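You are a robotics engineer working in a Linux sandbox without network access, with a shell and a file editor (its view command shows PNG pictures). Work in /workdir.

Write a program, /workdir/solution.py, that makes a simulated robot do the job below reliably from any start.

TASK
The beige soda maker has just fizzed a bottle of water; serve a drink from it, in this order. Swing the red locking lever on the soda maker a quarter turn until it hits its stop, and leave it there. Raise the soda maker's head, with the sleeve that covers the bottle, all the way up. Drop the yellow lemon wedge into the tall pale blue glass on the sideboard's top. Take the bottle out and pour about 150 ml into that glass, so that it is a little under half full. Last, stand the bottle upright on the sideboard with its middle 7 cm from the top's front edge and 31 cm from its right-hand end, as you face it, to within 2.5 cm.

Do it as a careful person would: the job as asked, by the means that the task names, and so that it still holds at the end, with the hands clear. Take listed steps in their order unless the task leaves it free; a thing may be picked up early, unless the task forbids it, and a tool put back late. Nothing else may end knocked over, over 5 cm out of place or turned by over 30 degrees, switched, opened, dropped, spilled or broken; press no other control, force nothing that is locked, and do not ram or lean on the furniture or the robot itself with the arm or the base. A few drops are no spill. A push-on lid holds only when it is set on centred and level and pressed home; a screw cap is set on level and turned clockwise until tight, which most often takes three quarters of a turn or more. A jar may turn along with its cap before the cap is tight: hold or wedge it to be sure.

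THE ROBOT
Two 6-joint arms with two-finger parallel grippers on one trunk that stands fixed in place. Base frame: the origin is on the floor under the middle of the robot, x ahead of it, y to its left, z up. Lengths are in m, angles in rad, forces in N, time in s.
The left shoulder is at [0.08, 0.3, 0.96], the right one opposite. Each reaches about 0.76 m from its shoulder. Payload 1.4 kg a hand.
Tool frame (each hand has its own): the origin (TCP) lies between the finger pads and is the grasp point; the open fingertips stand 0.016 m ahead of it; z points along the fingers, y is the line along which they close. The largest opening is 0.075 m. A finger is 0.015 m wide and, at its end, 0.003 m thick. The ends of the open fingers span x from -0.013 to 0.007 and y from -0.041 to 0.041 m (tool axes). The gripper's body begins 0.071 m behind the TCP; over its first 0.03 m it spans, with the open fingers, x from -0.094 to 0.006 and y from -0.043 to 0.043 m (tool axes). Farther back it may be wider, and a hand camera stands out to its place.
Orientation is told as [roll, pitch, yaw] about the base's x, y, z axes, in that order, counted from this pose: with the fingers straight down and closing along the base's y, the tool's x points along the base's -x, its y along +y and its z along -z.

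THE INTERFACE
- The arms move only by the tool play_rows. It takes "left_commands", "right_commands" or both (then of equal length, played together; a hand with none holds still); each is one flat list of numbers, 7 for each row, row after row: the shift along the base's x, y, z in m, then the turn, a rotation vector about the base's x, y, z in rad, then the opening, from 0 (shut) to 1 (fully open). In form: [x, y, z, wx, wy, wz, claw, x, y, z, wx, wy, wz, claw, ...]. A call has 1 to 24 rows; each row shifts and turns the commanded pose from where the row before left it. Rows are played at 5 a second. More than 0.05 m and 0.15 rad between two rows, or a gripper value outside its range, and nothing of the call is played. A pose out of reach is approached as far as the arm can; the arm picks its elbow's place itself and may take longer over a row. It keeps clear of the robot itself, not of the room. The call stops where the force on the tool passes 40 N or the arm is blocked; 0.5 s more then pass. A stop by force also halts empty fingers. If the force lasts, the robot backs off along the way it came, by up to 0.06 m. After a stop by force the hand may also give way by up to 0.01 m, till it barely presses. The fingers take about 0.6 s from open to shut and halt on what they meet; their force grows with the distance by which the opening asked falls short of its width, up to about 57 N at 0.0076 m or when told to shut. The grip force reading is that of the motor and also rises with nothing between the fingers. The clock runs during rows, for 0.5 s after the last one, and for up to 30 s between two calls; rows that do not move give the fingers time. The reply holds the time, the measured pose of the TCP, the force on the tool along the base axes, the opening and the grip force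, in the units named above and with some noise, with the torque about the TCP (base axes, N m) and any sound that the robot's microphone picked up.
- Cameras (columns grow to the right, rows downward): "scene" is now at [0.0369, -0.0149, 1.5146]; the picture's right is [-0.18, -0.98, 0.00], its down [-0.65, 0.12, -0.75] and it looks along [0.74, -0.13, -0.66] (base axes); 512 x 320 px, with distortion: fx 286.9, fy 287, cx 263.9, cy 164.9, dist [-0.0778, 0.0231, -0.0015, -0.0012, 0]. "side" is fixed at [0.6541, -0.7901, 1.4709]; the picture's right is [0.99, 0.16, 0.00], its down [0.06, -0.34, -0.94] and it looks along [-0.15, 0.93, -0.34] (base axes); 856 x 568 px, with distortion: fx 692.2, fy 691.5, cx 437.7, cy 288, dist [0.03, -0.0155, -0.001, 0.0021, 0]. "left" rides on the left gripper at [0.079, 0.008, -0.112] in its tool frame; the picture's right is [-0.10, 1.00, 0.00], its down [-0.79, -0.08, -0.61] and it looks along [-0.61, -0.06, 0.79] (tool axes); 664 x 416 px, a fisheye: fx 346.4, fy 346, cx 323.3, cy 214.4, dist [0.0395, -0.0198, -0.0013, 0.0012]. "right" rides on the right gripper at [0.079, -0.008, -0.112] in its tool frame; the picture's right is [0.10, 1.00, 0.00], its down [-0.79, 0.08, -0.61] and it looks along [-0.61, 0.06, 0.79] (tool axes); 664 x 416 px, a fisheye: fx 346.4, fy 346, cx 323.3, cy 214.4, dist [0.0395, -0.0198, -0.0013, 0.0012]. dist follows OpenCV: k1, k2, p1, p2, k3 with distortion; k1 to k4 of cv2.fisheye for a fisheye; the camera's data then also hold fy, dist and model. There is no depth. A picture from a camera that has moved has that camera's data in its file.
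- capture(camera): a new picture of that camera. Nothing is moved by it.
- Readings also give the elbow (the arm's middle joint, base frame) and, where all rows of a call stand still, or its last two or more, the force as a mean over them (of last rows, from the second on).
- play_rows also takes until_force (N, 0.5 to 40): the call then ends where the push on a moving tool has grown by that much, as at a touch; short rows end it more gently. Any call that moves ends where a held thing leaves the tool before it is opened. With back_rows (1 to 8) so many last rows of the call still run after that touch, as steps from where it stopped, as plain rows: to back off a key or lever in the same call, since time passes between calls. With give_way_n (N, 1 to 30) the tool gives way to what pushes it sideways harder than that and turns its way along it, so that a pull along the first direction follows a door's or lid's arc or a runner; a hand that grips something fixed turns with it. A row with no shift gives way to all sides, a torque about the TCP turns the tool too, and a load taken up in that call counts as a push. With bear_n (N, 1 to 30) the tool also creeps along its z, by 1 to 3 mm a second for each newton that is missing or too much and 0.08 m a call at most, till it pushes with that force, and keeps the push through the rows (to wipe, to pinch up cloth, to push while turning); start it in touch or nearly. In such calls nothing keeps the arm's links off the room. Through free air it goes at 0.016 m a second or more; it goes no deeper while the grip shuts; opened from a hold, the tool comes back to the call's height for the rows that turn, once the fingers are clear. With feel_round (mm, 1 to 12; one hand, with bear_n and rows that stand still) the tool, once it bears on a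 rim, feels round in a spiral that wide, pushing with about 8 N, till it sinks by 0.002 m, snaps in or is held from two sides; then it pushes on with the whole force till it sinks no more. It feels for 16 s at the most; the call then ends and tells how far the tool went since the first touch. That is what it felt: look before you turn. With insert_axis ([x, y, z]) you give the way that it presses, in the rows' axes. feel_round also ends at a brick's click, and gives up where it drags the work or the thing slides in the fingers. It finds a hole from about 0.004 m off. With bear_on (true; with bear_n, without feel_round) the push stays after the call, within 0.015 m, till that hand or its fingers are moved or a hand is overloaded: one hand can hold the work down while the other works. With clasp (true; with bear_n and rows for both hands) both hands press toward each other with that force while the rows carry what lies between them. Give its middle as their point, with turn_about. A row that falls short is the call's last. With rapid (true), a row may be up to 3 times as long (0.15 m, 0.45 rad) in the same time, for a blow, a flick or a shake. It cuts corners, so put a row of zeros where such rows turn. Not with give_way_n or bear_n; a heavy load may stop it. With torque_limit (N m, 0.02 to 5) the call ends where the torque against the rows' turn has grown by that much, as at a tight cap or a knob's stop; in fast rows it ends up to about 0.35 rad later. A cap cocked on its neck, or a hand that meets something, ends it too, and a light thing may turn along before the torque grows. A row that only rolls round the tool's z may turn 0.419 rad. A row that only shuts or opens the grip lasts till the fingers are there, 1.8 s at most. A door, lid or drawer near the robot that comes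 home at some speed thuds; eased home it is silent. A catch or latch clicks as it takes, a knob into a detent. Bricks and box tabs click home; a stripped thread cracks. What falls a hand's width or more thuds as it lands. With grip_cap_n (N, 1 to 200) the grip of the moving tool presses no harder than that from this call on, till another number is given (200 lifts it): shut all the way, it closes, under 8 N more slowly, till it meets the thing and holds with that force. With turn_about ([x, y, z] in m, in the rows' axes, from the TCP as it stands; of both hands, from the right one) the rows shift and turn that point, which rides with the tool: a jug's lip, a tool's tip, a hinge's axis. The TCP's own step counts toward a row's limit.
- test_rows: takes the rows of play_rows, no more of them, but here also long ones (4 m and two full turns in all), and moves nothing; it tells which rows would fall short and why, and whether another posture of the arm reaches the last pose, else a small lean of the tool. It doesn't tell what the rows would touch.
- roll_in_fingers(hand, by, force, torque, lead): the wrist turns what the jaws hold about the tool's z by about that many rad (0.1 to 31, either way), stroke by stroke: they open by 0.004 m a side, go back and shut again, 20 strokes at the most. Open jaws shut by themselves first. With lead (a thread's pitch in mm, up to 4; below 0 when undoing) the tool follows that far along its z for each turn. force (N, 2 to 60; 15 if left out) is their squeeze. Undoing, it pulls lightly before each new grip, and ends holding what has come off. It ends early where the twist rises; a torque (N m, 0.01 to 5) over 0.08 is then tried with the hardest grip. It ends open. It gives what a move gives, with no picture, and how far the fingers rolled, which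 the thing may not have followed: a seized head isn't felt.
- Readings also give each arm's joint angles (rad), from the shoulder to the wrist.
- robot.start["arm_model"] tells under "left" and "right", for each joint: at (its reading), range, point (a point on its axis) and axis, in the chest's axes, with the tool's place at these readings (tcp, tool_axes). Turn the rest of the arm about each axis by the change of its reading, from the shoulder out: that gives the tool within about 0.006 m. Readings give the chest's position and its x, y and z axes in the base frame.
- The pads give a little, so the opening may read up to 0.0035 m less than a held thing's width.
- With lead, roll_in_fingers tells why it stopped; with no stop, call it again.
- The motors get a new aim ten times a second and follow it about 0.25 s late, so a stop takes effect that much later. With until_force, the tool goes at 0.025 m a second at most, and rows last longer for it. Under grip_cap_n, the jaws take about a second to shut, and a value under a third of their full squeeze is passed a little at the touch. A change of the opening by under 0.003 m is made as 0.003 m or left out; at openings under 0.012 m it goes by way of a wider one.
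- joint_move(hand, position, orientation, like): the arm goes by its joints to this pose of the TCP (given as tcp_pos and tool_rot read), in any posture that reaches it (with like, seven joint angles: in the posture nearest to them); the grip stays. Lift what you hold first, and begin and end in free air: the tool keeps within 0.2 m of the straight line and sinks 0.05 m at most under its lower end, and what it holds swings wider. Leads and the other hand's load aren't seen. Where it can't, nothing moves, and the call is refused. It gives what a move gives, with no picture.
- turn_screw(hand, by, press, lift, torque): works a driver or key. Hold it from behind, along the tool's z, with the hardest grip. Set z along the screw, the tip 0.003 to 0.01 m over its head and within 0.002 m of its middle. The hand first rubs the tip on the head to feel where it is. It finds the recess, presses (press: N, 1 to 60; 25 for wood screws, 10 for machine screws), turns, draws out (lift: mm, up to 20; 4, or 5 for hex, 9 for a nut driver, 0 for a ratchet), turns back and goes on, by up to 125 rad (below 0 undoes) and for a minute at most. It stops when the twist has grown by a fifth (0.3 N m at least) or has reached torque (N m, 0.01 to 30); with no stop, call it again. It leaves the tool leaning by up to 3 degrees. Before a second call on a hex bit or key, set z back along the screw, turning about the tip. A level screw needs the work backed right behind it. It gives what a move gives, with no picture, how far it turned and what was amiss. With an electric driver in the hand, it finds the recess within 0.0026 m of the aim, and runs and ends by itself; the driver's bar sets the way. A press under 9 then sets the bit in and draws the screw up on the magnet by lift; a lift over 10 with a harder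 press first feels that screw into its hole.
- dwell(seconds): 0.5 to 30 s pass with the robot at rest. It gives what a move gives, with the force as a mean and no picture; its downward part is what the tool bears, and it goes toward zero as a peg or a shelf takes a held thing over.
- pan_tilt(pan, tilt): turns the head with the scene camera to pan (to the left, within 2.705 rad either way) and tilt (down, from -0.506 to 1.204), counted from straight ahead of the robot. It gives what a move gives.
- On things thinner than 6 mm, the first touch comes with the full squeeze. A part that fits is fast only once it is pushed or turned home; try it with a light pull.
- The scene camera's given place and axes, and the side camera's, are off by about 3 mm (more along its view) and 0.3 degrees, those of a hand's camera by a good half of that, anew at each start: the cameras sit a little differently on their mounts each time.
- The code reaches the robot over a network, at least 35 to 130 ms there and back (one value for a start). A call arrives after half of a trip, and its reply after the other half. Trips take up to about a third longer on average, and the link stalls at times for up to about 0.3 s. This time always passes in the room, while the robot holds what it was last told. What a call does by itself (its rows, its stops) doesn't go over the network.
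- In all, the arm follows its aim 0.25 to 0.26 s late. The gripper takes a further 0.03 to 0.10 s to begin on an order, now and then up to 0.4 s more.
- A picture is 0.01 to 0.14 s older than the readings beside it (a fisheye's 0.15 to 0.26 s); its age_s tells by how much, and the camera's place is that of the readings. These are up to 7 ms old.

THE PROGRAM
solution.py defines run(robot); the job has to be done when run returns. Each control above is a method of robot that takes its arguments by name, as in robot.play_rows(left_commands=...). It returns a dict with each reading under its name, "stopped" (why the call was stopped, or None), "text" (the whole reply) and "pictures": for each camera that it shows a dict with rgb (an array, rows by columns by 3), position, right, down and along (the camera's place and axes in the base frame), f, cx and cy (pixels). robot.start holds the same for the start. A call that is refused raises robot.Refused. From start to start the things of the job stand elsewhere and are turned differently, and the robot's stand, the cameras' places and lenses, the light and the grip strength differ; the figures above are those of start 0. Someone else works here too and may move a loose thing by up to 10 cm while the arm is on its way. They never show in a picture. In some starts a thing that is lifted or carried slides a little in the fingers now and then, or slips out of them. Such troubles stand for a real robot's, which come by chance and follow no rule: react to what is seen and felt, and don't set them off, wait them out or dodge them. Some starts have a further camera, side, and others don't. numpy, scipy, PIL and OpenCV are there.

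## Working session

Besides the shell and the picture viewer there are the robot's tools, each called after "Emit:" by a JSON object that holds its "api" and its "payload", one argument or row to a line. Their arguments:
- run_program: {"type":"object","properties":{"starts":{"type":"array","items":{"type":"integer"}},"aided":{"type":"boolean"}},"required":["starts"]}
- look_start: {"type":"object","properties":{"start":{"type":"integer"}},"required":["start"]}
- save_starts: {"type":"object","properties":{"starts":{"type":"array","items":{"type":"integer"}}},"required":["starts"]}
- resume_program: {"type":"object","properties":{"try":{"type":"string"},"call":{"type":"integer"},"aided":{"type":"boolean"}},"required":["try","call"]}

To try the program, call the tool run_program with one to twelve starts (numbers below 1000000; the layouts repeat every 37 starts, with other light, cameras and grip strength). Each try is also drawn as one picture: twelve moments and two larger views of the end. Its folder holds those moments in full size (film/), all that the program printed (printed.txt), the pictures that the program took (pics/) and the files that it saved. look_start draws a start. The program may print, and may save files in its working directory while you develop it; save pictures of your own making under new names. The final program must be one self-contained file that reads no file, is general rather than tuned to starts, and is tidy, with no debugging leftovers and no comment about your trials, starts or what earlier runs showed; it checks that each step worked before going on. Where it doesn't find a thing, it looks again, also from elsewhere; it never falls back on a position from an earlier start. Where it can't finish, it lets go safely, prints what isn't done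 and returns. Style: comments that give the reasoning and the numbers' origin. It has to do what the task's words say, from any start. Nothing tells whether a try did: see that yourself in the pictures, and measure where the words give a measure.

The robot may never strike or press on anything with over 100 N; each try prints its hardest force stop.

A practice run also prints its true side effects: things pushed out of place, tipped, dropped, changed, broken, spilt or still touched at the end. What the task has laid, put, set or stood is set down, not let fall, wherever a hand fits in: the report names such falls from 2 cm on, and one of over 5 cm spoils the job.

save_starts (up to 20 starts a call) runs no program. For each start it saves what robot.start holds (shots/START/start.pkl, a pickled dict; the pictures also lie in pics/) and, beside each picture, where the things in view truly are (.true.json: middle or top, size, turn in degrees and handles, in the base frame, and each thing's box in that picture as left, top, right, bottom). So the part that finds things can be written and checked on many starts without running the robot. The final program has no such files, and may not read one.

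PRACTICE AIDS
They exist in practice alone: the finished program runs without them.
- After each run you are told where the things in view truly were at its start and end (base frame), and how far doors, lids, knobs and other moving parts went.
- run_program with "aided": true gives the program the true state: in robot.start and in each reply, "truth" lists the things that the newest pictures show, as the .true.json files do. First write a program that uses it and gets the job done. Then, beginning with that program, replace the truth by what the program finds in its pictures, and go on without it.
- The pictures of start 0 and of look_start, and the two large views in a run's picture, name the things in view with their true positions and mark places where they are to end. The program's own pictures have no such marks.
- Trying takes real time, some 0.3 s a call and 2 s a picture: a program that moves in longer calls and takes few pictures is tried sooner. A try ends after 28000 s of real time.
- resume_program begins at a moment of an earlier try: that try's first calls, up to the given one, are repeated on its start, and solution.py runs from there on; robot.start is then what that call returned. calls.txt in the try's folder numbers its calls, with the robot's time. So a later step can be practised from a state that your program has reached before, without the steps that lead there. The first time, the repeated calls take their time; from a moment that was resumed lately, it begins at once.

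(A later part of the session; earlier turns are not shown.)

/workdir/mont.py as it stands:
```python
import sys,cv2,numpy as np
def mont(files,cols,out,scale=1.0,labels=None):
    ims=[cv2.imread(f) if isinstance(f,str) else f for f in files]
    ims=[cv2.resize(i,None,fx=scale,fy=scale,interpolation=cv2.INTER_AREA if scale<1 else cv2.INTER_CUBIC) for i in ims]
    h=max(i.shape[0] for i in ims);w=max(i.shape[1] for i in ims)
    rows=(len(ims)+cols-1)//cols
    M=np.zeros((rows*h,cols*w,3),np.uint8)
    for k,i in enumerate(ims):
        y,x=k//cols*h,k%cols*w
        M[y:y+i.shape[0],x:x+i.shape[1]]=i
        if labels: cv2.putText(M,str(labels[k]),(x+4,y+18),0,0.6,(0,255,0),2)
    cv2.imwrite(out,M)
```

```bash
cd /workdir; cat src/60_maker.py src/70_lemon.py
```

```text
# ---------------------------------------------------------------- the lever
# A fingertip pushes the flag round. It takes about 0.05 N m.

QUARTER, LEVER_TORQUE = np.pi / 2, 0.05


def lever_stroke(arm, maker, R, gap, finger, radius, end, cost):
    """The tip pushes the flag's long end away (radius above 0), or sweeps its short end aside (below 0)."""
    tip = np.vstack([finger_points(gap, sign, [0.016]) for sign in ((1, -1) if gap == 0 else (finger,))]) @ R.T
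    angles, poses, ways = np.linspace(min(maker.lever, end - 0.2), end, 6), [], []
    for angle in angles:
        outward = heading(maker.yaw + angle - np.pi / 2)
        way = np.sign(radius) * heading(maker.yaw + angle)
        # The tip's foremost corner touches. The flag's face is 0.004 m from its middle.
        corner = np.average(tip, 0, np.exp(tip @ way / 0.001)) * [1, 1, 0] + tip.mean(0) * UP
        poses.append((maker.place(PIVOT) + 0.003 * UP + radius * outward - 0.004 * way - corner, R))
        ways.append(way)
    before, after = (poses[0][0] - 0.007 * ways[0], R), (poses[-1][0] - 0.009 * ways[-1], R)
    return Plan(arm, gap, [before, *poses, after], cost, angles=angles, ways=ways, tip=tip.mean(0) @ R,
                force=LEVER_TORQUE / abs(radius))


def plan_lever(work):
    maker, plans = work.maker, []
    pivot = maker.place(PIVOT)
    # Where the hand doesn't fit all the way round the long end, the short end has to finish the turn.
    strokes = [(0.021, QUARTER, 0.0)]
    strokes += [(0.021, deg(62), 0.5), (0.021, deg(52), 0.6)] if maker.lever < deg(42) else [(-0.012, QUARTER, 0.1)]
    for arm, off, pitch, roll in itertools.product(work.arms, deg([-30, -20, -10, -5, 0, 5, 10, 20, 30, 40]),
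                                                   deg([0, 12, 22]), deg([-90, -60, -30, 0, 30, 60, 90])):
        R = aim(bearing(arm.side, pivot) + off, pitch, roll)
        if arm.spare([(pivot - 0.045 * R[:, 2], R)])[0] > 0:
            plans += [lever_stroke(arm, maker, R, gap, finger, radius, end, cost + 0.1 * abs(off) + 0.2 * pitch + gap)
                      for gap, finger in ((0, 1), (FULL_GAP, 1), (FULL_GAP, -1)) for radius, end, cost in strokes]
    blocks = work.blocks("lever")

    def room(plan):
        first, *stroke, last = plan.poses
        ways_in = [[backed(pose, by) for by in (0, 0.015, 0.03, 0.06)] for pose in (first, last)]
        least = plan.gaps(blocks, stroke).min()
        if least > 0:
            balls = plan.arm.balls(plan.gap)
            for angle, poses, own in [(plan.angles[0], ways_in[0], balls), (plan.angles[-1], ways_in[1], balls),
                                      *((angle, [pose], balls[balls[:, 2] < 0]) for angle, pose in zip(plan.angles, stroke))]:
                least = min(least, gaps_to(maker.changed(lever=angle).lever_blocks(), poses, own).min() + 0.004)
            least = min(least, plan.gaps(blocks, ways_in[0] + ways_in[1]).min())
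        return least

    return work.choose(plans, room, least_spare=0.002)


def swing_lever(work):
    plan = plan_lever(work)
    if not plan:
        raise Trouble("no hand gets at the lever")
    work.stand_off(plan)
    work.close_in(plan)
    arm, (_, *stroke, after) = plan.arm, plan.poses
    arm.push_at, rows = plan.tip, []
    for pose, way in zip(stroke, plan.ways):
        rows += arm.rows_through([pose], 0.04, plan.force * way)
    if plan.angles[-1] == QUARTER:  # a little farther and harder, to be sure of the stop
        rows += arm.rows_through([(pose[0] + 0.002 * way, pose[1])], 0.04, 1.6 * plan.force * way) + [STILL] * 2
    rows += arm.rows_through([pose], 0.04, 0 * UP) + arm.rows_through([after], 0.04) + [STILL]
    work.maker.lever = plan.angles[-1]
    arm.play(rows)
    arm.follow([backed(after, 0.07)], 0.08, rest=1)
    doubt = work.measure(arm, "lever")
    if plan.angles[-1] < QUARTER or work.maker.lever < QUARTER - deg(3) - min(2 * doubt, deg(10)):
        return False
    work.maker.lever = QUARTER
    return True


# ---------------------------------------------------------------- the head
# It sticks at the bottom harder than the soft wrist can lift, and a harder pull would tip the maker.
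# So the fingers first squeeze it up against the open latch. From there a finger under its tab lifts it.

def plan_squeeze(work):
    """The upper finger has to lie over the latch, the lower under the head, and neither near the fizz button."""
    maker, plans = work.maker, []
    latch = maker.place([[a, PIVOT[1], LATCH_TOP] for a in (0.013, 0.02, 0.027)])
    underside = maker.place([[a, -0.031, HEAD_UNDERSIDE] for a in np.arange(-0.02, 0.04, 0.005)])
    tips = maker.place([[a, b, (LATCH_TOP + HEAD_UNDERSIDE) / 2] for a in np.arange(0.01, 0.055, 0.003)
                        for b in np.arange(-0.044, -0.015, 0.002)])
    button = post(maker.place([0.005, 0, 0]), 0.022, 1.15, 1.2)  # with the way that it rises
    near = [button, maker.lever_blocks()[0], post(maker.origin, 0.0233, 1.08, 1.13), *maker.body_blocks()[1:]]
    fingers = np.vstack([finger_points(gap, sign, [0.016, 0.002, -0.012, -0.03], 3)
                         for gap in (FULL_GAP, 0.056) for sign in (1, -1)])
    for yaw, roll in itertools.product(deg(np.arange(-10, 91, 10)), deg([70, 80, 90, 100, 110, -80, -90, -100])):
        R = aim(maker.yaw + yaw, 0, roll)
        P = tips - 0.016 * R[:, 2]
        hold = np.min([inside_finger((spots - P[:, None]) @ R).max(1) for spots in (latch, underside)], 0)
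        margin = np.minimum(hold, distance_to(near, P[:, None] + fingers @ R.T).min(1) - 0.001)
        if margin.max() > 0:
            cost = np.exp(-margin.max() / 0.004) + 0.4 * abs(abs(roll) - QUARTER)
            plans += [Plan(arm, FULL_GAP, [(P[margin.argmax()], R)], cost, margin=margin.max()) for arm in work.arms]
    blocks = work.blocks()
    return work.choose(plans, lambda plan: plan.gaps(
        blocks, [backed(plan.poses[0], by) for by in (0, 0.015, 0.03, 0.06)]).min(), wanted=0.003)


def squeeze_head(work):
    plan = plan_squeeze(work)
    if not plan:
        raise Trouble("no hand gets at the maker's head")
    work.stand_off(plan)
    work.close_in(plan)
    arm, (p, R) = plan.arm, plan.poses[0]
    # The jaws stop at 0.058 m while it sticks, and at the head's own 0.042 m once it has come loose.
    for force in (28, 40, 55):
        arm.set_gap(0, grip_cap_n=force)
        arm.play([STILL] * 4)
        if arm.gap() < 0.052:
            break
    work.maker.lift = float(np.clip(0.056 - arm.gap(), 0, 0.015))
    p = p + work.maker.lift / 2 * UP
    arm.follow([(p, R)], 0.05)
    arm.set_gap(FULL_GAP, grip_cap_n=200)
    arm.follow([backed((p, R), 0.07)], 0.07, rest=1)
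    work.measure(arm, "lift")


def plan_lift(work):
    """With the hand on its side, the lower fingertip goes under the tab."""
    maker, plans = work.maker, []
    for arm, yaw, pitch, roll in itertools.product(work.arms, deg(np.arange(-40, 41, 10)), deg([0, 10]), deg([90, -90])):
        R = aim(maker.yaw + yaw, pitch, roll)
        tip = np.array([-0.003, -np.sign(R[2, 1]) * FULL_GAP / 2, 0.016])
        poses = [(maker.place([-0.056 - 0.006 * abs(np.sin(yaw)), 0, TAB_UNDERSIDE + lift]) - R @ tip, R)
                 for lift in (maker.lift - 0.008, maker.lift, HEAD_TRAVEL)]
        plans.append(Plan(arm, FULL_GAP, poses, 0.4 * yaw ** 2 + 0.3 * pitch, tip=tip))
    low, high = work.blocks(), work.blocks("head")
    return work.choose(plans, lambda plan: min(
        plan.gaps(low, [backed(plan.poses[0], by) for by in (0, 0.03, 0.06)]).min(),
        plan.gaps(high, between(*plan.poses[1:], 0.035)).min()), wanted=0.003, least_spare=0.012)


def lift_head(work):
    plan = plan_lift(work)
    if not plan:
        raise Trouble("no hand gets under the maker's tab")
    force = 13.5 + 1.2 * sum(hasattr(old, "tip") for old in work.tried)  # it slides from about 13 N on
    work.stand_off(plan)
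    work.close_in(plan)
    arm, (_, under, (top, R)) = plan.arm, plan.poses
    arm.push_at, arm.heard = plan.tip - [0, 0, 0.008], ""
    # The push bends the arm by some 0.14 m. It is built up and taken off within one call, since the
    # robot would take the arm for blocked. Once moving, the head runs some 0.02 m ahead of the hand.
    end = max(top[2] - 0.02, under[0][2] + 0.005) * UP + top * [1, 1, 0]
    rows = arm.rows_through([under], 0.2, force * UP) + arm.rows_through([(end, R)], 0.06) + [STILL] * 2
    arm.play(rows + arm.rows_through([(end - 0.01 * UP, R)], 0.2, 0 * UP) + [STILL])
    p = arm.meant()[0] - max(arm.miss()[0][2], 0) * UP
    work.maker.lift = HEAD_TRAVEL if "click" in arm.heard else work.maker.lift + max(p[2] - under[0][2], 0)
    arm.follow([(p, R), backed((p, R), 0.09)], 0.08, rest=1)
    work.measure(arm, "lift", FAR_OFF)


def raise_head(work):
    if work.tried and work.maker.lift > 0.008:
        work.locate_maker()
    if work.maker.lift < 0.008:
        squeeze_head(work)
    if work.maker.lift < 0.008:
        return False
    lift_head(work)
    if work.maker.lift < HEAD_TRAVEL - 0.005:
        return False
    work.maker.lift = HEAD_TRAVEL
    return True


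# ---------------------------------------------------------------- the lemon wedge

WEDGE_LENGTH, WEDGE_WIDTH = 0.044, 0.014
PINCH = np.array([0.0, 0.0, 0.011])  # where the wedge's middle is held, in the tool frame
GENTLE = 5                           # N: soft food keeps a dent from 7 N on


def wedge_balls(way):
    """The held wedge, lying along that direction of the tool frame."""
    return np.array([[*(PINCH + t * way), WEDGE_WIDTH / 2 + 0.001] for t in (-0.016, 0, 0.016)])


def pinching(spot, R, width):
    """The pose at which fingers that are this far apart touch the top on either side of the spot."""
    lowest = min((finger_points(width, sign) @ R[2]).min() for sign in (1, -1))
    return (spot - R @ PINCH) * [1, 1, 0] + (TOP - lowest) * UP, R


def pick_plans(arm, lemon):
    """The fingers close level, across the wedge or, less surely, on its ends."""
    plans, lengthwise = [], heading(lemon.yaw)
    for off, pitch, roll in itertools.product(deg(np.arange(-50, 51, 10)), deg([-85, -70, -55, -42, -30]),
                                              deg(np.arange(-90, 91, 15))):
        R = aim(bearing(arm.side, lemon.origin) + off, pitch, roll)
        slope, askew = np.arcsin(abs(R[2, 1])), np.arcsin(min(abs(level(R[:, 1]) @ lengthwise), 1))
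        if slope < deg(25) and not deg(25) < askew < deg(80):
            by_ends = askew > 1
            width = WEDGE_LENGTH if by_ends else WEDGE_WIDTH
            cost = 2 * slope ** 2 + 0.1 * abs(off) + 0.15 * abs(pitch + deg(55)) + 0.05 * abs(roll)
            cost += 0.6 + 8 * (askew - np.pi / 2) ** 2 if by_ends else 2 * askew ** 2
            p, _ = pinching(lemon.origin, R, width)
            plans.append(Plan(arm, min(width + 0.04, FULL_GAP), [(p, R), (p + 0.035 * UP, R)], cost, width=width,
                              way=np.array([0, 1.0, 0]) if by_ends else unit(lengthwise @ R * [1, 0, 1])))
    return plans


def room_to_pick(work, plan):
    (p, R), hover = plan.poses
    balls = plan.arm.balls(plan.gap)
    over_top = gaps_to(work.blocks("bottle", "base", "glass"), [(p, R)], balls[balls[:, 2] < -0.03])[0]
    return min(over_top - 0.004, plan.gaps(work.blocks("top"), [(p, R), hover, backed(hover, 0.06)]).min() - 0.004)


def plan_drop(work, arm, wedge):
    """The wedge hangs over the glass's middle, as upright as may be, with it and the fingers just above the rim."""
    plans = []
    for off, pitch in itertools.product(deg(np.arange(-30, 31, 10)), deg(np.arange(-70, 11, 10))):
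        R = aim(bearing(arm.side, work.glass) + off, pitch)
        lowest = min((wedge[:, :3] @ R[2] - wedge[:, 3]).min(), (finger_points(0.04, 1) @ R[2]).min())
        p = work.glass - R @ PINCH * [1, 1, 0] + (RIM + 0.01 - lowest) * UP
        lying = np.linalg.norm((R @ (wedge[-1, :3] - wedge[0, :3]))[:2])
        plans.append(Plan(arm, 0.04, [(p, R)], 0.2 * abs(off) + 6 * lying + 0.2 * abs(pitch + deg(20))))
    blocks = work.blocks()
    return work.choose(plans, lambda plan: plan.gaps(blocks, [plan.poses[0], backed(plan.poses[0], 0.05)]).min())


def plan_pick(work, lemon):
    """A hand that also reaches the glass comes first, since another has to pass the wedge on."""
    plans = []
    for arm in work.arms:
        drop = plan_drop(work, arm, wedge_balls(np.array([0.7, 0, 0.7])))
        for plan in pick_plans(arm, lemon):
            plan.cost += drop.cost if drop else 2.5
            plans.append(plan)
    return work.choose(plans, lambda plan: room_to_pick(work, plan), wanted=0.01)


def lemon_on_top(work, view):
    def may_lie_at(spot):
        # Seen through the glass, a wedge in it seems to lie behind it.
        return work.is_free(spot[None])[0] and not view.cover(work.glass + GLASS["clear glass"], 2)[
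            tuple(np.clip(view.pixel(spot), 0, [view.width - 1, view.height - 1]).astype(int)[::-1])]

    return find_lemon(view, may_lie_at)


def touch_down(arm, pose):
    """Lower the fingertips until the top holds them back, which shows as a lag behind their goal."""
    for depth in (0.008, 0.015, 0.022):
        arm.follow([(pose[0] - depth * UP, pose[1])], 0.05, rest=1)
        lag = -arm.miss()[0][2]
        if lag > 0.004:
            return pose[0] - (depth - lag) * UP, pose[1]
    raise Trouble("the fingers don't meet the top")


def sight_lemon(arm, spot, leeway):
    """The wedge's place as this hand sees it. Looking at a slant, it tells its bearing better than its distance."""
    view = arm.look()
    seen = find_lemon(view, lambda there: np.linalg.norm((there - spot)[:2]) < 0.15)
    if seen:
        ahead, steep = level(spot - view.eye), -unit(spot + LEMON_Z * UP - view.eye)[2]
        shift = seen.origin - spot
        shift -= (1 - steep) * (shift @ ahead) * ahead
        if np.linalg.norm(shift) < leeway:
            return spot + shift
    raise Trouble("the lemon wedge isn't where it was seen")


def face_maker(work, arm, near, gap):
    """Pointing down, a hand's camera sees too little of the maker. So it looks at that first, from close by."""
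    toward = work.maker.place([0.05, 0, 0]) - near
    plans = [Plan(arm, gap, [(near + up * UP - back * level(toward), aim(yaw, deg(-30)))],
                  wrap(yaw - azimuth(toward)) ** 2 + 2 * (up + back))
             for yaw in bearing(arm.side, near) + deg(np.arange(-50, 51, 10))
             for up in (0.04, 0.08, 0.13) for back in (0.03, 0.07, 0.12)]
    blocks = work.blocks()
    plan = best_plan(plans, lambda plan: plan.gaps(blocks).min() - 0.03, 0.01)
    if plan:
        work.travel(arm, plan.poses[0], gap)
        work.fix(arm, FAR_OFF)


def pick_lemon(work, lemon, plan):
    arm, (p, R) = plan.arm, plan.poses[0]
    work.tried.append(plan)
    start = backed((p + 0.06 * UP, R), 0.05)
    face_maker(work, arm, start[0], plan.gap)
    work.travel(arm, start, plan.gap)
    spot = sight_lemon(arm, lemon.origin, 0.03)
    arm.follow([(pinching(spot, R, plan.width)[0] + 0.03 * UP, R)], 0.08)
    arm.trim(0.002)
    p, _ = touch_down(arm, pinching(sight_lemon(arm, spot, 0.015), R, plan.width))
    sink = (plan.gap - plan.width) / 2 * abs(R[2, 1])  # on a slope, the lower finger rises as it closes
    arm.follow([(p - (0.002 + sink) * UP, R)], 0.05)
    arm.set_gap(0, grip_cap_n=GENTLE)
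    arm.play([STILL] * 2)
    arm.load = wedge_balls(plan.way)
    arm.follow([(p + 0.07 * UP, R)], 0.08, rest=1)
    if abs(arm.gap() - plan.width) > 0.009 or arm.gap() < 0.007:
        let_go_of_lemon(arm, plan.gap)
        raise Trouble("the fingers missed the lemon wedge")


def let_go_of_lemon(arm, gap):
    arm.load = arm.load[:0]
    arm.set_gap(gap, grip_cap_n=200)


def pass_lemon_on(work, plan):
    """Lay the wedge down where the other hand gets it, pointing the way that hand comes."""
    arm, other = plan.arm, next(arm for arm in work.arms if arm is not plan.arm)
    plans = []
    for a, b, turned in itertools.product((0.04, 0.08, 0.12), np.arange(0.1, 0.7, 0.04), deg(np.arange(-90, 91, 15))):
        spot, R = work.top.place([a, b, 0]), about(2, turned) @ plan.poses[0][1]
        yaw = azimuth(R @ plan.way)
        taking = aim(bearing(other.side, spot), deg(-50))
        spare = other.spare([pinching(spot, taking, WEDGE_WIDTH)])[0]
        cost = np.exp(-max(spare, 0) / 0.03) + np.sin(yaw - bearing(other.side, spot)) ** 2 + 0.1 * abs(turned)
        p, _ = pinching(spot, R, plan.width)
        if spare > 0.01 and distance_to(work.blocks("top"), spot + LEMON_Z * UP) > 0.06:
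            plans.append(Plan(arm, plan.gap, [(p, R), (p + 0.06 * UP, R)], cost))
    place = best_plan(plans, lambda plan: room_to_pick(work, plan), 0.01)
    if not place:
        raise Trouble("the lemon wedge can't be passed on")
    work.travel(arm, place.poses[1])
    arm.follow([(place.poses[0][0] + 0.025 * UP, place.poses[0][1])], 0.08)
    arm.trim(0.002)
    p, R = touch_down(arm, place.poses[0])
    arm.follow([(p, R)], 0.05)
    let_go_of_lemon(arm, plan.gap)
    arm.follow([(p + 0.07 * UP, R)], 0.08)


def drop_lemon(work, plan):
    """Correct the hand by the glass from a little short of it, then open the fingers over it."""
    arm, (p, R) = plan.arm, plan.poses[0]
    work.tried.append(plan)
    ahead = level(R[:, 2])
    looks = [Plan(arm, 0.02, [(work.glass - back * ahead + (RIM + up) * UP, aim(azimuth(ahead), deg(pitch)))],
                  abs(up - 0.05) + abs(back - 0.09) + 0.005 * abs(pitch + 35))
             for back in (0.09, 0.12, 0.15) for up in (0.05, 0.07, 0.09) for pitch in (-45, -35, -25)]
    blocks = work.blocks()
    look = best_plan(looks, lambda look: look.gaps(blocks).min() - 0.025, 0.01)
    if not look:
        raise Trouble("the hand can't look at the glass")
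    work.travel(arm, look.poses[0])
    work.fix_by_glass(arm)
    arm.follow([(p + 0.015 * UP - 0.04 * ahead, R)], 0.1, rest=1)
    work.fix(arm, solids=moved(GLASS, work.glass))
    arm.follow([(p + 0.01 * UP, R)], 0.05)
    arm.trim(0.003)
    arm.follow([(p, R)], 0.05, rest=1)
    if arm.gap() < 0.007:
        raise Trouble("the lemon wedge slipped out")
    let_go_of_lemon(arm, arm.gap() + 0.025)
    arm.follow([(p + 0.03 * UP - 0.08 * ahead, R)], 0.1)


def lemon_in_glass(work, view):
    """Whether the glass's foot looks yellower than its upper half, which the same wall tints the same."""
    def tone(low, high):
        pixels = view.pixel(work.glass + np.array([[x, y, z] for x in np.arange(-0.018, 0.02, 0.004)
                                                   for y in np.arange(-0.018, 0.02, 0.004) for z in (low, high)]))
        return np.percentile(view.sample(pixels[None])[0, :, 2], 90)

    return tone(TOP + 0.012, TOP + 0.025) - tone(TOP + 0.07, TOP + 0.09)


def serve_lemon(work):
    arm = next((arm for arm in work.arms if len(arm.load) and arm.gap() > 0.007), None)
    if work.tried:
        work.locate_glass()
    if not arm:
        for hand in work.arms:
            hand.load = hand.load[:0]
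        lemon = work.look_for("the lemon wedge", lambda view: lemon_on_top(work, view))
        work.pick = plan_pick(work, lemon)
        if not work.pick:
            raise Trouble("no hand gets at the lemon wedge")
        pick_lemon(work, lemon, work.pick)
        arm = work.pick.arm
    plan = plan_drop(work, arm, arm.load)
    if not plan:
        pass_lemon_on(work, work.pick)
        return False
    drop_lemon(work, plan)
    work.park(arm)
    return not lemon_on_top(work, work.picture())
```

```bash
cd /workdir; cat src/80_bottle.py src/90_run.py; cat dev/harness.py; cat dev/lg.sh
```

```text
# ---------------------------------------------------------------- the bottle
# Its body is wider than the jaws open, so it is held by the neck, with the fingers pointing a little up.

GRIP_PITCH = deg(8)
MOUTH = np.array([-0.009, 0.0, 0.009])    # the middle of its mouth in the tool frame
DOWNWARD = -aim(0, GRIP_PITCH)[2]          # from its mouth to its foot, likewise
HELD_BOTTLE = np.array([[*(MOUTH + (BOTTLE_H - height) * DOWNWARD), radius] for height, radius in (
    (0.03, 0.042), (0.06, 0.042), (0.09, 0.042), (0.12, 0.042), (0.15, 0.041), (0.185, 0.028), (0.215, 0.018))])
WANTED = 150.0                             # ml
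GOAL = [0.07, 0.31, TOP]                   # from the top's front edge and from its right-hand end
# While it tilts (degrees), how far its mouth is short of the glass's middle and above the rim.
POUR_PATH = np.array([[0, 0.12, 0.16], [30, 0.06, 0.15], [55, 0.03, 0.11], [72, 0.018, 0.07], [79, 0.014, 0.05],
                      [83, 0.013, 0.045]])
SAG = deg(1.5)                             # by how much the pads let it tilt less than the hand does


def weight(work):
    return 0.0098 * (work.fill + 60) * UP  # the empty bottle weighs about 60 g


def holding(foot, yaw):
    R = aim(yaw, GRIP_PITCH)
    return foot + BOTTLE_H * UP - R @ MOUTH, R


def pouring(glass, yaw, hand, tilt):
    """The hand rolls to its left (hand 1) or right. It is turned that way, too, so that its camera sees the glass."""
    out = heading(yaw + hand * np.pi / 2)
    short, high = (np.interp(np.degrees(tilt), POUR_PATH[:, 0], POUR_PATH[:, k]) for k in (1, 2))
    R = turn(tilt * np.cross(UP, out)) @ aim(yaw + hand * deg(25), GRIP_PITCH)
    return glass - short * out + (RIM + high) * UP - R @ MOUTH, R


def room_with_bottle(arm, poses, blocks):
    return clearance(arm.side, poses, np.vstack([hand_balls(arm.side, 0.035), HELD_BOTTLE]), blocks).min()


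def plan_pour(work, arm):
    plans = [Plan(arm, 0.035, [pouring(work.glass, yaw, hand, tilt) for tilt in deg([0, 15, 30, 45, 60, 75, 92])],
                  0.3 * abs(off), yaw=yaw, hand=hand)
             for off in deg(np.arange(-50, 51, 10)) for yaw in [bearing(arm.side, work.glass) + off] for hand in (1, -1)]
    blocks, glass = work.blocks("bottle", "glass"), [post(work.glass, GLASS_R, TOP, RIM)]
    return work.choose(plans, lambda plan: min(room_with_bottle(arm, plan.poses, blocks) - 0.01,
                                               room_with_bottle(arm, plan.poses[:4], glass)),
                       wanted=0.012, least_spare=0.015)


def plan_stand(work, arm, foot):
    plans = [Plan(arm, FULL_GAP, [holding(foot + up * UP, yaw) for up in (0, 0.05)], 0.3 * abs(off), yaw=yaw)
             for off in deg(np.arange(-50, 51, 10)) for yaw in [bearing(arm.side, foot) + off]]
    blocks = work.blocks("bottle", "top")
    return work.choose(plans, lambda plan: min(
        room_with_bottle(arm, plan.poses, blocks),
        plan.gaps(blocks, [backed(plan.poses[0], by) for by in (0, 0.05, 0.1)]).min()), wanted=0.01, least_spare=0.012)


def plan_take(work):
    """Under the nozzle it has 0.007 m to rise, so it slides out first. A hand that can also pour comes first."""
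    foot, plans = work.bottle, []
    inside = foot[2] > TOP + 0.005
    for arm in work.arms:
        then = plan_pour(work, arm) if work.poured == 0 else plan_stand(work, arm, work.top.place(GOAL))
        for off, out in itertools.product(deg(np.arange(-50, 51, 10)), deg(np.arange(-45, 46, 15)) if inside else [0]):
            yaw = bearing(arm.side, foot) + off
            back = -heading(work.maker.yaw + out)
            steps = [0.035 * back, 0.12 * back + 0.035 * UP] if inside else [0.01 * UP, 0.05 * UP]
            cost = (then.cost if then else 2.5) + 0.3 * abs(off) + 0.15 * abs(wrap(work.maker.yaw + out - yaw)) * inside
            plans.append(Plan(arm, FULL_GAP, [holding(foot + step, yaw) for step in [0 * UP] + steps], cost, yaw=yaw))
    blocks, above = work.blocks("bottle", "base", "top", "head"), work.maker.head_blocks()

    def room(plan):
        way_in, way_out = [backed(plan.poses[0], by) for by in (0, 0.03, 0.06, 0.1)], along(plan.poses, 0.02)
        return min(plan.gaps(blocks + above, way_in).min(), room_with_bottle(plan.arm, way_out, blocks),
                   gaps_to(above, way_out, hand_balls(plan.arm.side, 0.035)).min())

    return work.choose(plans, room, wanted=0.008, least_spare=0.012)


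def take_bottle(work):
    plan = plan_take(work)
    if not plan:
        raise Trouble("no hand gets at the bottle")
    arm, heavy = plan.arm, weight(work)
    work.stand_off(plan)
    work.close_in(plan)
    arm.set_gap(0, grip_cap_n=200)
    if abs(arm.gap() - 2 * NECK_R) > 0.005:
        arm.set_gap(FULL_GAP)
        raise Trouble("the fingers missed the bottle's neck")
    # The soft arm is told to bear the weight, and somewhat more against its own friction.
    arm.goal, arm.load, arm.push_at, work.bottle = arm.read(), HELD_BOTTLE, MOUTH + 0.15 * DOWNWARD, None
    offset, rows = arm.meant()[0] - plan.poses[0][0], []
    for (p, R), speed, share in zip(plan.poses, (0.03, 0.04, 0.08), (0.89, 1.07, 1.22)):
        rows += arm.rows_through([(p + offset, R)], speed, share * heavy)
    arm.play(rows)


def tilt_to(work, plan, tilt, push=None):
    plan.arm.carry([pouring(work.glass, plan.yaw, plan.hand, tilt)], push)


def watch_glass(work, arm):
    """The ml in the glass, if they can be seen. The same picture keeps the bottle's mouth over the glass."""
    view, solids = arm.look(), moved(GLASS, work.glass)
    fit = seek(view, lambda x: as_seen(solids, view.eye, x), np.zeros((1, 6)), np.repeat([0.003, 0.012], 3), 16, 2)
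    if fit.score < GOOD_FIT - 0.06:  # the stream and the water hide some of its edges
        return None
    arm.learn(view, fit.x)
    return water_in(view, work.glass)


def let_run(work, plan, tilt, onset, most):
    """Tilt on until the water in the glass, with what is still to come, makes the amount. Returns the last tilt.

    By the bottle's shape, a degree lets out some 33 ml, over about 2.5 s. The tilt is known only to a degree
    or so, so it grows slowly, and what is seen in the glass tells when to stop."""
    then, before, waited = 0.0, None, 0
    for _ in range(25):
        tilt_to(work, plan, tilt)
        ml, now = watch_glass(work, plan.arm), plan.arm.readings["time_s"]
        if ml:
            work.poured, rate = ml, np.clip((ml - before) / (now - then), 0, 30) if before else 15
            if ml + 0.7 * rate > WANTED:
                break
            if ml + 2.5 * rate < WANTED + 10:
                tilt += deg(0.6)
        elif tilt < most:
            tilt = min(tilt + deg(1.5 if tilt < onset else 0.7), most)
        else:
            waited += 1
            if waited > 2:
                work.poured = WANTED
                break
        then, before = now, ml
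    return tilt


def pour(work, plan):
    arm, full = plan.arm, work.fill + work.poured
    onset, most = tilt_that_leaves(work.fill) + SAG, tilt_that_leaves(full - WANTED) + SAG + deg(1.2)
    steps = [tilt for tilt in deg([30, 55]) if tilt < onset - deg(20)]
    work.tried.append(plan)
    work.travel(arm, plan.poses[0])
    try:
        for tilt in steps + [onset - deg(14)]:
            tilt_to(work, plan, tilt)
        work.fix_by_glass(arm)
        tilt_to(work, plan, onset - deg(7))
        arm.trim(0.005, 2)
        tilt = onset - deg(2)
        for _ in range(3):
            tilt = let_run(work, plan, tilt, onset, most)
            tilt_to(work, plan, tilt - deg(8))
            arm.robot.dwell(seconds=0.7)
            work.poured = watch_glass(work, arm) or work.poured
            if work.poured > WANTED - 15:
                break
            tilt -= deg(0.3)
    finally:
        work.fill = full - work.poured
        if arm.push.any():
            for tilt in steps[::-1] + [0]:
                tilt_to(work, plan, tilt, 1.25 * weight(work))


def stand_bottle(work, plan):
    arm, (p, R) = plan.arm, plan.poses[0]
    work.travel(arm, plan.poses[1])
    work.fix(arm, FAR_OFF)
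    arm.carry([(p + 0.02 * UP, R)])
    arm.trim(0.006, 2)
    work.fix(arm)
    # With the push taken off, the bottle's own weight sets it down.
    down = (p - 0.002 * UP, R)
    arm.play([row for push in (arm.push, 1.5 * UP, -0.5 * UP) for row in arm.rows_through([down], 0.04, push)] + [STILL])
    p, R = arm.pose()
    work.bottle, arm.load = (p + R @ MOUTH) * [1, 1, 0] + TOP * UP, arm.load[:0]
    arm.set_gap(FULL_GAP)
    arm.follow([(p - 0.1 * level(R[:, 2]) + 0.02 * UP, R)], 0.1, push=0 * UP)


def plan_pass_on(work, arm):
    """A place to stand the bottle for the other hand, apart from where it is to end."""
    other = next(hand for hand in work.arms if hand is not arm)
    spots = [work.top.place([a, b, TOP]) for a in (0.06, 0.09, 0.12) for b in np.arange(0.08, 0.7, 0.03)]
    blocks, plans = work.blocks("top"), []
    for foot in spots:
        if np.linalg.norm(foot - work.top.place(GOAL)) > 0.055 and distance_to(blocks, foot + 0.01 * UP) > 0.06:
            plans += [(plan_stand(work, arm, foot), plan_stand(work, other, foot))]
    plans = [pair for pair in plans if all(pair)]
    return min(plans, key=lambda pair: pair[0].cost + pair[1].cost)[0] if plans else None


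def locate_bottle(work):
    work.bottle = work.look_for("the bottle", lambda view: find_again(view, BOTTLE, work.bottle, 0.05))


def holder(work):
    return next((arm for arm in work.arms if arm.push.any()), None)


def pour_drink(work):
    if work.tried:
        work.locate_glass()
    if not holder(work):
        take_bottle(work)
    arm = holder(work)
    plan = plan_pour(work, arm)
    if plan:
        pour(work, plan)
        return work.poured > WANTED - 30
    plan = plan_pass_on(work, arm)
    if not plan:
        raise Trouble("the bottle can't be brought to the glass")
    stand_bottle(work, plan)
    work.park(arm)
    locate_bottle(work)
    return False


def put_bottle_down(work):
    goal = work.top.place(GOAL)
    if not holder(work):
        take_bottle(work)
    arm = holder(work)
    plan = plan_stand(work, arm, goal) or plan_pass_on(work, arm)
    if not plan:
        raise Trouble("the bottle can't be brought to its place")
    stand_bottle(work, plan)
    work.park(arm)
    locate_bottle(work)
    return np.linalg.norm(work.bottle - goal) < 0.016


# ---------------------------------------------------------------- the job

def run(robot):
    work = Workplace(robot)
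    steps = [("swing the lever", swing_lever, 5), ("raise the head", raise_head, 5),
             ("drop the lemon wedge into the glass", serve_lemon, 5), ("pour the drink", pour_drink, 4),
             ("stand the bottle in its place", put_bottle_down, 3)]
    try:
        work.survey()
        while steps:
            work.persist(*steps[0][1:])
            if steps.pop(0)[1] is raise_head:
                work.park(*work.arms)
                work.locate_maker()
                work.locate_glass()
    except Trouble as trouble:
        print(f"Not done: {'; '.join(step[0] for step in steps)}. Reason: {trouble}.")


# ================================================================ development harness
import sys, time, pickle, traceback, copy
sys.path.insert(0, '/workdir/dev')
from rec import Rec
_run = run
REC = None
def _mm(v): return np.round(np.asarray(v) * 1000).astype(int)
def _truth():
    T = REC.T; out = []
    if 'soda maker catch' in T: out.append(f"lever {T['soda maker catch']['now']:.0f} pivot {_mm(T['soda maker catch']['pivot'][:2])}")
    if 'soda maker head' in T: out.append(f"lift {135 - 1000 * T['soda maker head']['now']:.0f}")
    for n in ('lemon wedge', 'tall glass', 'soda bottle'):
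        if n in T: out.append(f"{n.split()[-1]} {_mm(T[n]['centre'])}")
    return ' '.join(out)
def _describe(r):
    p, Rm = r.poses[0]; z = Rm[:, 2]; st = stance_of(r.arm.side, [r.poses[0]])[0]
    return (f"{r.arm.side[0]} c{r.cost:.2f} room {r.room*1000:.0f} spare {r.spare*1000:.0f} p {_mm(p)} az {np.degrees(azimuth(z)):.0f} pitch {np.degrees(np.arcsin(z[2])):.0f} wyaw {np.degrees(st[4]):.0f} roll {np.degrees(st[5]):.0f} gap {r.gap:.3f} "
            + ' '.join(f"{k}={np.round(getattr(r, k), 3)}" for k in ('force', 'margin', 'width', 'hand') if hasattr(r, k)) + (f" end {np.degrees(r.angles[-1]):.0f}" if hasattr(r, 'angles') else ''))
_depth = [0]
def _wrap_plan(name):
    f = globals()[name]
    def g(*a, **k):
        _depth[0] += 1
        try: r = f(*a, **k)
        finally: _depth[0] -= 1
        if not _depth[0]: REC.say(' ', name, _describe(r) if r else 'NONE')
        return r
    globals()[name] = g
for _n in [n for n in list(globals()) if n.startswith('plan_')]: _wrap_plan(_n)
def _wrap(owner, name, show=None, tag=False):
    f = getattr(owner, name, None) if owner else globals().get(name)
    if f is None: return
    def g(*a, **k):
        old = REC.tag
        if tag: REC.tag = name
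        try: r = f(*a, **k)
        finally: REC.tag = old
        if show:
            s = show(r, *a)
            if s: REC.say('   ', name, s)
        return r
    setattr(owner, name, g) if owner else globals().__setitem__(name, g)
def _fit(r, *a): return f"score {r.score:.2f} n {len(r.hits)} shift {_mm(r.x[:3])} turn {np.degrees(r.x[3:6]).round(1)}" + (f" value {r.x[6]:.4f} +- {r.error[6]:.4f} part {r.part('flag'):.2f} {r.part('head'):.2f} | {_truth()}" if len(r.x) > 6 and r.error is not None else '')
_wrap(None, 'camera_error', _fit); _wrap(None, 'fit_moving', _fit)
_learn = Arm.learn
def learn(arm, view, x):
    p = arm.pose()[0]; _learn(arm, view, x)
    REC.say('      learn', arm.side[0], f"cap {REC.n} moved {_mm(arm.pose()[0] - p)} total {_mm(arm.pose()[0] - arm.read()[0])} {np.degrees(turn_of(arm.pose()[1] @ arm.read()[1].T)).round(1)} at {_mm(arm.pose()[0])}")
Arm.learn = learn
_wrap(Arm, 'trim', lambda r, arm, *a: f"miss {_mm(arm.miss()[0])} {np.degrees(arm.miss()[1]).round(1)} lead {_mm(arm.lead[0])}")
_wrap(Arm, 'set_gap', lambda r, arm, gap, *a: f"{gap:.3f} -> {arm.gap():.4f} F {arm.value('grasp_force')} miss {_mm(arm.miss()[0])}")
_wrap(None, 'touch_down', lambda r, arm, pose, *a: f"at {_mm(r[0] - pose[0])} miss {_mm(arm.miss()[0])}")
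_wrap(None, 'find_lemon', lambda r, *a: f"{r and (_mm(r.origin), round(np.degrees(r.yaw)))} true {REC.T.get('lemon wedge') and (_mm(REC.T['lemon wedge']['centre']), REC.T['lemon wedge'].get('yaw'))}")
_wrap(None, 'find_glass', lambda r, *a: f"{None if r is None else _mm(r)} true {REC.T.get('tall glass') and _mm(REC.T['tall glass']['centre'])}")
_wrap(None, 'find_again', lambda r, *a: f"{None if r is None else _mm(r)} | {_truth()}")
_wrap(None, 'bottle_holds', lambda r, *a: f"{r}")
_wrap(None, 'tilt_to', lambda r, work, plan, tilt, *a: f"{np.degrees(tilt):.1f} miss {_mm(plan.arm.miss()[0])} {np.degrees(plan.arm.miss()[1]).round(1)} bottle {REC.T.get('soda bottle', {}).get('tilt', '')}")
_wrap(None, 'watch_glass', lambda r, *a: f"{r and round(r)} cap {REC.n}", True)
_wrap(Workplace, 'locate_maker', lambda r, w: f"{_mm(w.maker.place(PIVOT))} {np.degrees(w.maker.yaw):.1f} | {_truth()}")
for _n in ('fix', 'measure', 'fix_by_glass', 'look_for'): _wrap(Workplace, _n, None, True)
for _n in ('sight_lemon',): _wrap(None, _n, None, True)
exec(open('/workdir/dev/extra.py').read())
_persist = Workplace.persist
def persist(w, attempt, *a):
    def at(w):
        REC.say('BEGIN', attempt.__name__)
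        try: r = attempt(w)
        except Trouble as e: REC.say('TROUBLE', attempt.__name__, e, '|', _truth()); SEQ.append(f"{attempt.__name__}!({e})"); raise
        REC.say('END', attempt.__name__, r, '|', _truth()); SEQ.append(f"{attempt.__name__[:5]}{'+' if r else '-'}{REC.last['time_s']:.0f}"); return r
    _persist(w, at, *a)
Workplace.persist = persist
SEQ = []
def run(robot):
    global REC
    REC = Rec(robot)
    REC.say('START', _truth())
    try: _run(REC)
    except Exception: REC.say(traceback.format_exc()); SEQ.append(traceback.format_exc()[-200:])
    REC.say('FINISH', _truth())
    print(' '.join(SEQ), f"w{time.time() - REC.t0:.0f}")
#!/bin/bash
# lg.sh run start [from-pattern] [to-pattern]
f=/workdir/runs/$1_start$2/log.txt
awk -v a="${3:-START}" -v b="${4:-FINISH}" '$0~a{p=1} p{print} p&&$0~b{exit}' $f | sed -E 's/ w[0-9]+\]/]/; s/  +/ /g; s/\[ /[/g' | grep -v "camera_error.*XX" | cut -c1-${W:-210}
```

```bash
cd /workdir; cat dev/rec.py dev/raw.py dev/show.py dev/all.sh; ls dev; ls runs | tail -20; ls runs/036_start11 | head -30; nproc; free -g
```

```text
# development only: logs calls and keeps pictures with the truth
import pickle,time,sys,glob,os
import numpy as np
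np.set_printoptions(precision=4,suppress=True,linewidth=200)
def key(r): return (round(r.get('time_s',0),1),tuple(r['left_tcp_pos']),tuple(r['right_tcp_pos']))
class Rec:
    def __init__(s,robot):
        s._r=robot;s.t0=time.time();s.start=robot.start;s.Refused=robot.Refused;s.n=0;s.calls=0;s.f=open('log.txt','w');s.last=dict(robot.start);s.tag=''
        s.T={};s.take(robot.start.get('truth',[]));s.raw=open('raw.txt','w');s.snap=None;s.states=open('states.pkl','wb')
    def take(s,L):
        for t in L:
            if t.get('centre',[0,0,0])[2]<1.45: s.T[t['name']]=t
    def say(s,*a): print(f"[{s.calls} {s.last.get('time_s',0):.0f}s w{time.time()-s.t0:.0f}]",*a,file=s.f,flush=True)
    def restored(s):
        if 'left_tcp_pos' not in s.start: return None
        k=key(s.start);out=None
        for f in sorted(glob.glob('/workdir/runs/*/states.pkl')):
            with open(f,'rb') as h:
                try:
                    while 1:
                        kk,st=pickle.load(h)
                        if -0.1<k[0]-kk[0]<1.5 and np.abs(np.array(kk[1:])-k[1:]).max()<0.0012: out=st
                except Exception: pass
        return out
    def __getattr__(s,name):
        f=getattr(s._r,name)
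        def call(**kw):
            r=f(**kw);s.calls+=1;s.last.update(r)
            s.take(r.get('truth',[]))
            if s.snap and 'left_tcp_pos' in r: pickle.dump((key(r),s.snap()),s.states);s.states.flush()
            print(s.calls,name,{k:(len(v)//7 if k.endswith('commands') else v) for k,v in kw.items()},r['text'].replace('\n',' | '),file=s.raw,flush=True)
            extra=[l for l in r['text'].split('\n') if not l.startswith(('left_','right_','chest','head','time_s','left joints','right joints','stops so far','taken'))]
            if extra and name!='test_rows': s.say('   !!',extra)
            if name=='capture':
                c=kw['camera'];s.n+=1
                pickle.dump({'cam':r['pictures'][c],'read':{k:v for k,v in s.last.items() if k not in('pictures','truth')},'T':dict(s.T),'name':c,'tag':s.tag,'call':s.calls},open(f'cap{s.n:02d}_{c}_{s.tag}.pkl','wb'))
            return r
        return call
import sys,re,glob
d=f'/workdir/runs/{sys.argv[1]}_start{sys.argv[2]}';side=sys.argv[3];a,b=int(sys.argv[4]),int(sys.argv[5])
for l in open(d+'/raw.txt'):
    n=int(l.split()[0])
    if a<=n<=b:
        P=l.strip().split(' | ');head=P[0].replace('_commands','').replace("'","")
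        head=re.sub(r'position.*?time_s','time_s',head)
        print(head[:70],' '.join(p[len(side)+1:].replace('joint angles','q').replace('tcp_pos','p').replace('tool_rot','r').replace('finger_gap','g').replace(', ',' ') for p in P[1:] if p.startswith(side) and not re.search('elbow|torque|grasp|mean',p)),*[p for p in P[1:] if re.match('stopped|heard',p)])
import sys,glob,pickle
sys.path[:0]=['/workdir','/workdir/dev']
from mont import *
from geo import *
def show(files,cols=3,scale=0.8,out='/workdir/v/a.png'):
    ims=[];L=[]
    for f in files:
        c=pickle.load(open(f,'rb'));im=c['cam']['rgb'][:,:,::-1].copy()
        if c['name'] in('left','right'): im=im[::-1,::-1].copy()
        if im.shape[1]!=664: im=cv2.resize(im,(664,int(664*im.shape[0]/im.shape[1])))
        ims.append(im);L.append(f.split('/')[-1][3:-4])
    mont(ims,cols,out,scale,L)
if __name__=='__main__':
    d=glob.glob(f'/workdir/runs/{sys.argv[1]}*')[0];fs=sorted(glob.glob(d+'/cap*.pkl'))
    if len(sys.argv)>2 and sys.argv[2]!='all': fs=[f for f in fs if int(f.split('/')[-1][3:].split('_')[0]) in eval(sys.argv[2]+',')] 
    show(fs,int(sys.argv[3]) if len(sys.argv)>3 else 3,float(sys.argv[4]) if len(sys.argv)>4 else 0.8)
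cd /workdir; ./build.sh dev/harness.py; cd dev; export OMP_NUM_THREADS=1; (python3 fake.py "range(0,37,2)" -v > /tmp/f0.txt 2>&1 &  python3 fake.py "range(1,37,2)" -v > /tmp/f1.txt 2>&1; wait); grep -hE "^[0-9]+ t|^Not|Error|Trace" /tmp/f0.txt /tmp/f1.txt | sort -n | cut -c1-260 | sed 's/calls.*cpu/cpu/'
__pycache__
all.sh
calib.py
devlib.py
e1.py
e_both.py
exp_common.py
extra.py
fake.py
fake_patch.py
fit.py
fric.py
harness.py
kin.py
lag.py
layouts.pkl
lev.py
lev2.py
lev3.py
lev4.py
lev5.py
lever_search.py
lg.sh
lib.py
mklay.py
model.py
offs.py
raw.py
rec.py
refit.py
shape.json
shape1.json
show.py
t1.py
t2.py
t_fill.py
t_lever.py
t_read.py
t_scene.py
t_survey.py
t_wide.py
t_wide2.py
truth.py
029_start23
030_start23
031_start23
032_start23
033_start23
034_start23
035_start0
035_start1
035_start10
035_start14
035_start2
035_start23
036_start0
036_start1
036_start10
036_start11
036_start14
036_start2
036_start20
036_start23
calls.txt
cap01_scene_look_for.pkl
cap02_scene_look_for.pkl
cap03_scene_look_for.pkl
cap04_scene_look_for.pkl
cap05_left_fix.pkl
cap06_left_fix.pkl
film
film.png
log.txt
pics
printed.txt
raw.txt
refit.pk
solution.py
states.pkl
2
               total        used        free      shared  buff/cache   available
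Mem:               3           0           3           0           0           3
Swap:              0           0           0
```

```bash
cd /workdir; dev/lg.sh 036 11; cat dev/refit.py; cat dev/truth.py
```

```text
[0 0s] START lever 0 pivot [742 62] lift 0 wedge [481 210 867] glass [648 -136 925] bottle [692 120 989]
[3 0s] bottle_holds 398.99326258019136
[4 0s] find_glass [657 -140 0] true [648 -136 925]
[4 0s] BEGIN swing_lever
[4 0s] plan_lever l c1.72 room 4 spare 9 p [708 45 1218] az -19 pitch 22 wyaw 7 roll 93 gap 0.075 force=2.381 end 52
[8 13s] camera_error score 0.70 n 385 shift [-31 5 15] turn [-1.6 -5.4 0.1]
[8 13s] learn l cap 5 moved [-34 6 25] total [-34 6 25] [-1.6 -5.4 0.1] at [543 95 1182]
[9 16s] trim miss [1 0 1] [-0.3 -0.1 0. ] lead [0 0 0]
[10 16s] camera_error score 0.70 n 337 shift [1 2 -1] turn [0.3 0.4 -0.5]
[10 16s] learn l cap 6 moved [1 1 -2] total [-34 1 24] [-0.9 -5.3 -0.5] at [682 55 1204]
[14 22s] trim miss [1 -2 4] [-0.4 -0.9 -0.1] lead [-3 0 9]
[16 30s] !! ['stopped in row 15 (left hand): the arm was blocked; the commanded pose is now the measured one']
[16 30s] TROUBLE swing_lever the left hand was stopped: stopped in row 15 (left hand): the arm was blocked; the commanded pose is now the measured one | lever 0 pivot [742 62] lift 0 wedge [481 210 867] glass [
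[17 32s] BEGIN swing_lever
[17 32s] plan_lever NONE
[17 32s] TROUBLE swing_lever no hand gets at the lever | lever 0 pivot [742 62] lift 0 wedge [481 210 867] glass [648 -136 925] bottle [692 120 989]
[18 34s] BEGIN swing_lever
[18 34s] plan_lever NONE
[18 34s] TROUBLE swing_lever no hand gets at the lever | lever 0 pivot [742 62] lift 0 wedge [481 210 867] glass [648 -136 925] bottle [692 120 989]
[18 34s] BEGIN swing_lever
[18 34s] plan_lever NONE
[18 34s] TROUBLE swing_lever no hand gets at the lever | lever 0 pivot [742 62] lift 0 wedge [481 210 867] glass [648 -136 925] bottle [692 120 989]
[18 34s] BEGIN swing_lever
[18 34s] plan_lever NONE
[18 34s] TROUBLE swing_lever no hand gets at the lever | lever 0 pivot [742 62] lift 0 wedge [481 210 867] glass [648 -136 925] bottle [692 120 989]
[18 34s] FINISH lever 0 pivot [742 62] lift 0 wedge [481 210 867] glass [648 -136 925] bottle [692 120 989]
import sys,re,os
from offs import *
def maker_true(T):
    c=T['soda maker catch'];h=T['soda maker head'];d=np.array(c['pivot'][:2])-h['handles'][0][:2]
    yaw=np.arctan2(d[1],d[0])-np.arctan2(-0.058,0.114)
    o=np.array(c['pivot'])-about(2,yaw)@PIVOT
    return Maker(o[0],o[1],yaw,deg(c['now']),0.135-h['now'])
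if __name__=='__main__':
  for d in sys.argv[1:]:
    d='/workdir/runs/'+d;out=[]
    tot={int(m[1]):(np.array(m[2].split(),float)/1000,deg(np.array(m[3].split(),float))) for m in re.finditer(r'learn . cap (\d+) moved \[.*?\] total \[(.*?)\] \[(.*?)\]',open(d+'/log.txt').read())}
    for f in sorted(glob.glob(d+'/cap*_left_*.pkl')+glob.glob(d+'/cap*_right_*.pkl')):
        c=pickle.load(open(f,'rb'));n=int(re.search(r'cap(\d+)',f)[1])
        if n not in tot or c['tag'] not in('fix','measure'): continue
        a=arm_of(c);m=maker_true(c['T']);p,R=a.read()
        a.error=np.subtract(*stance_of(a.side,[(p+tot[n][0]-[0.005,0,0],turn(tot[n][1])@R),(p,R)]))
        v=a.look();b=c['T']['soda bottle']['centre'];inside=np.linalg.norm(b[:2]-m.origin[:2])<0.01
        fit=camera_error(v,m.solids(inside),0.006,0.02)
        if fit.score<0.58 or len(fit.hits)<300: continue
        a.learn(v,fit.x)
        out.append(dict(n=n,call=c['call'],side=a.side,read=a.read(),true=a.pose(),q=np.delete(a.value('joint angles'),2),err=a.error,sd=fit.error,held=not inside,score=fit.score))
    pickle.dump(out,open(d+'/refit.pk','wb'))
import sys;sys.path[:0]=['/workdir','/workdir/dev']
from offs import *
import geo
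from mont import mont
np.set_printoptions(precision=3,suppress=True,linewidth=220)
def truth(i):
    s,T=geo.load(i);O,M,yaw=geo.frame(T);m=Maker(O[0],O[1],yaw)
    g=np.array(T['tall glass']['centre'])*[1,1,0] if 'tall glass' in T else None
    l=T.get('lemon wedge');t=T.get('sideboard')
    corner=np.array(t['top'])*[1,1,0]-0.061*heading(yaw)-1.0*heading(yaw+np.pi/2) if t else None
    return s,T,m,g,l,corner
```

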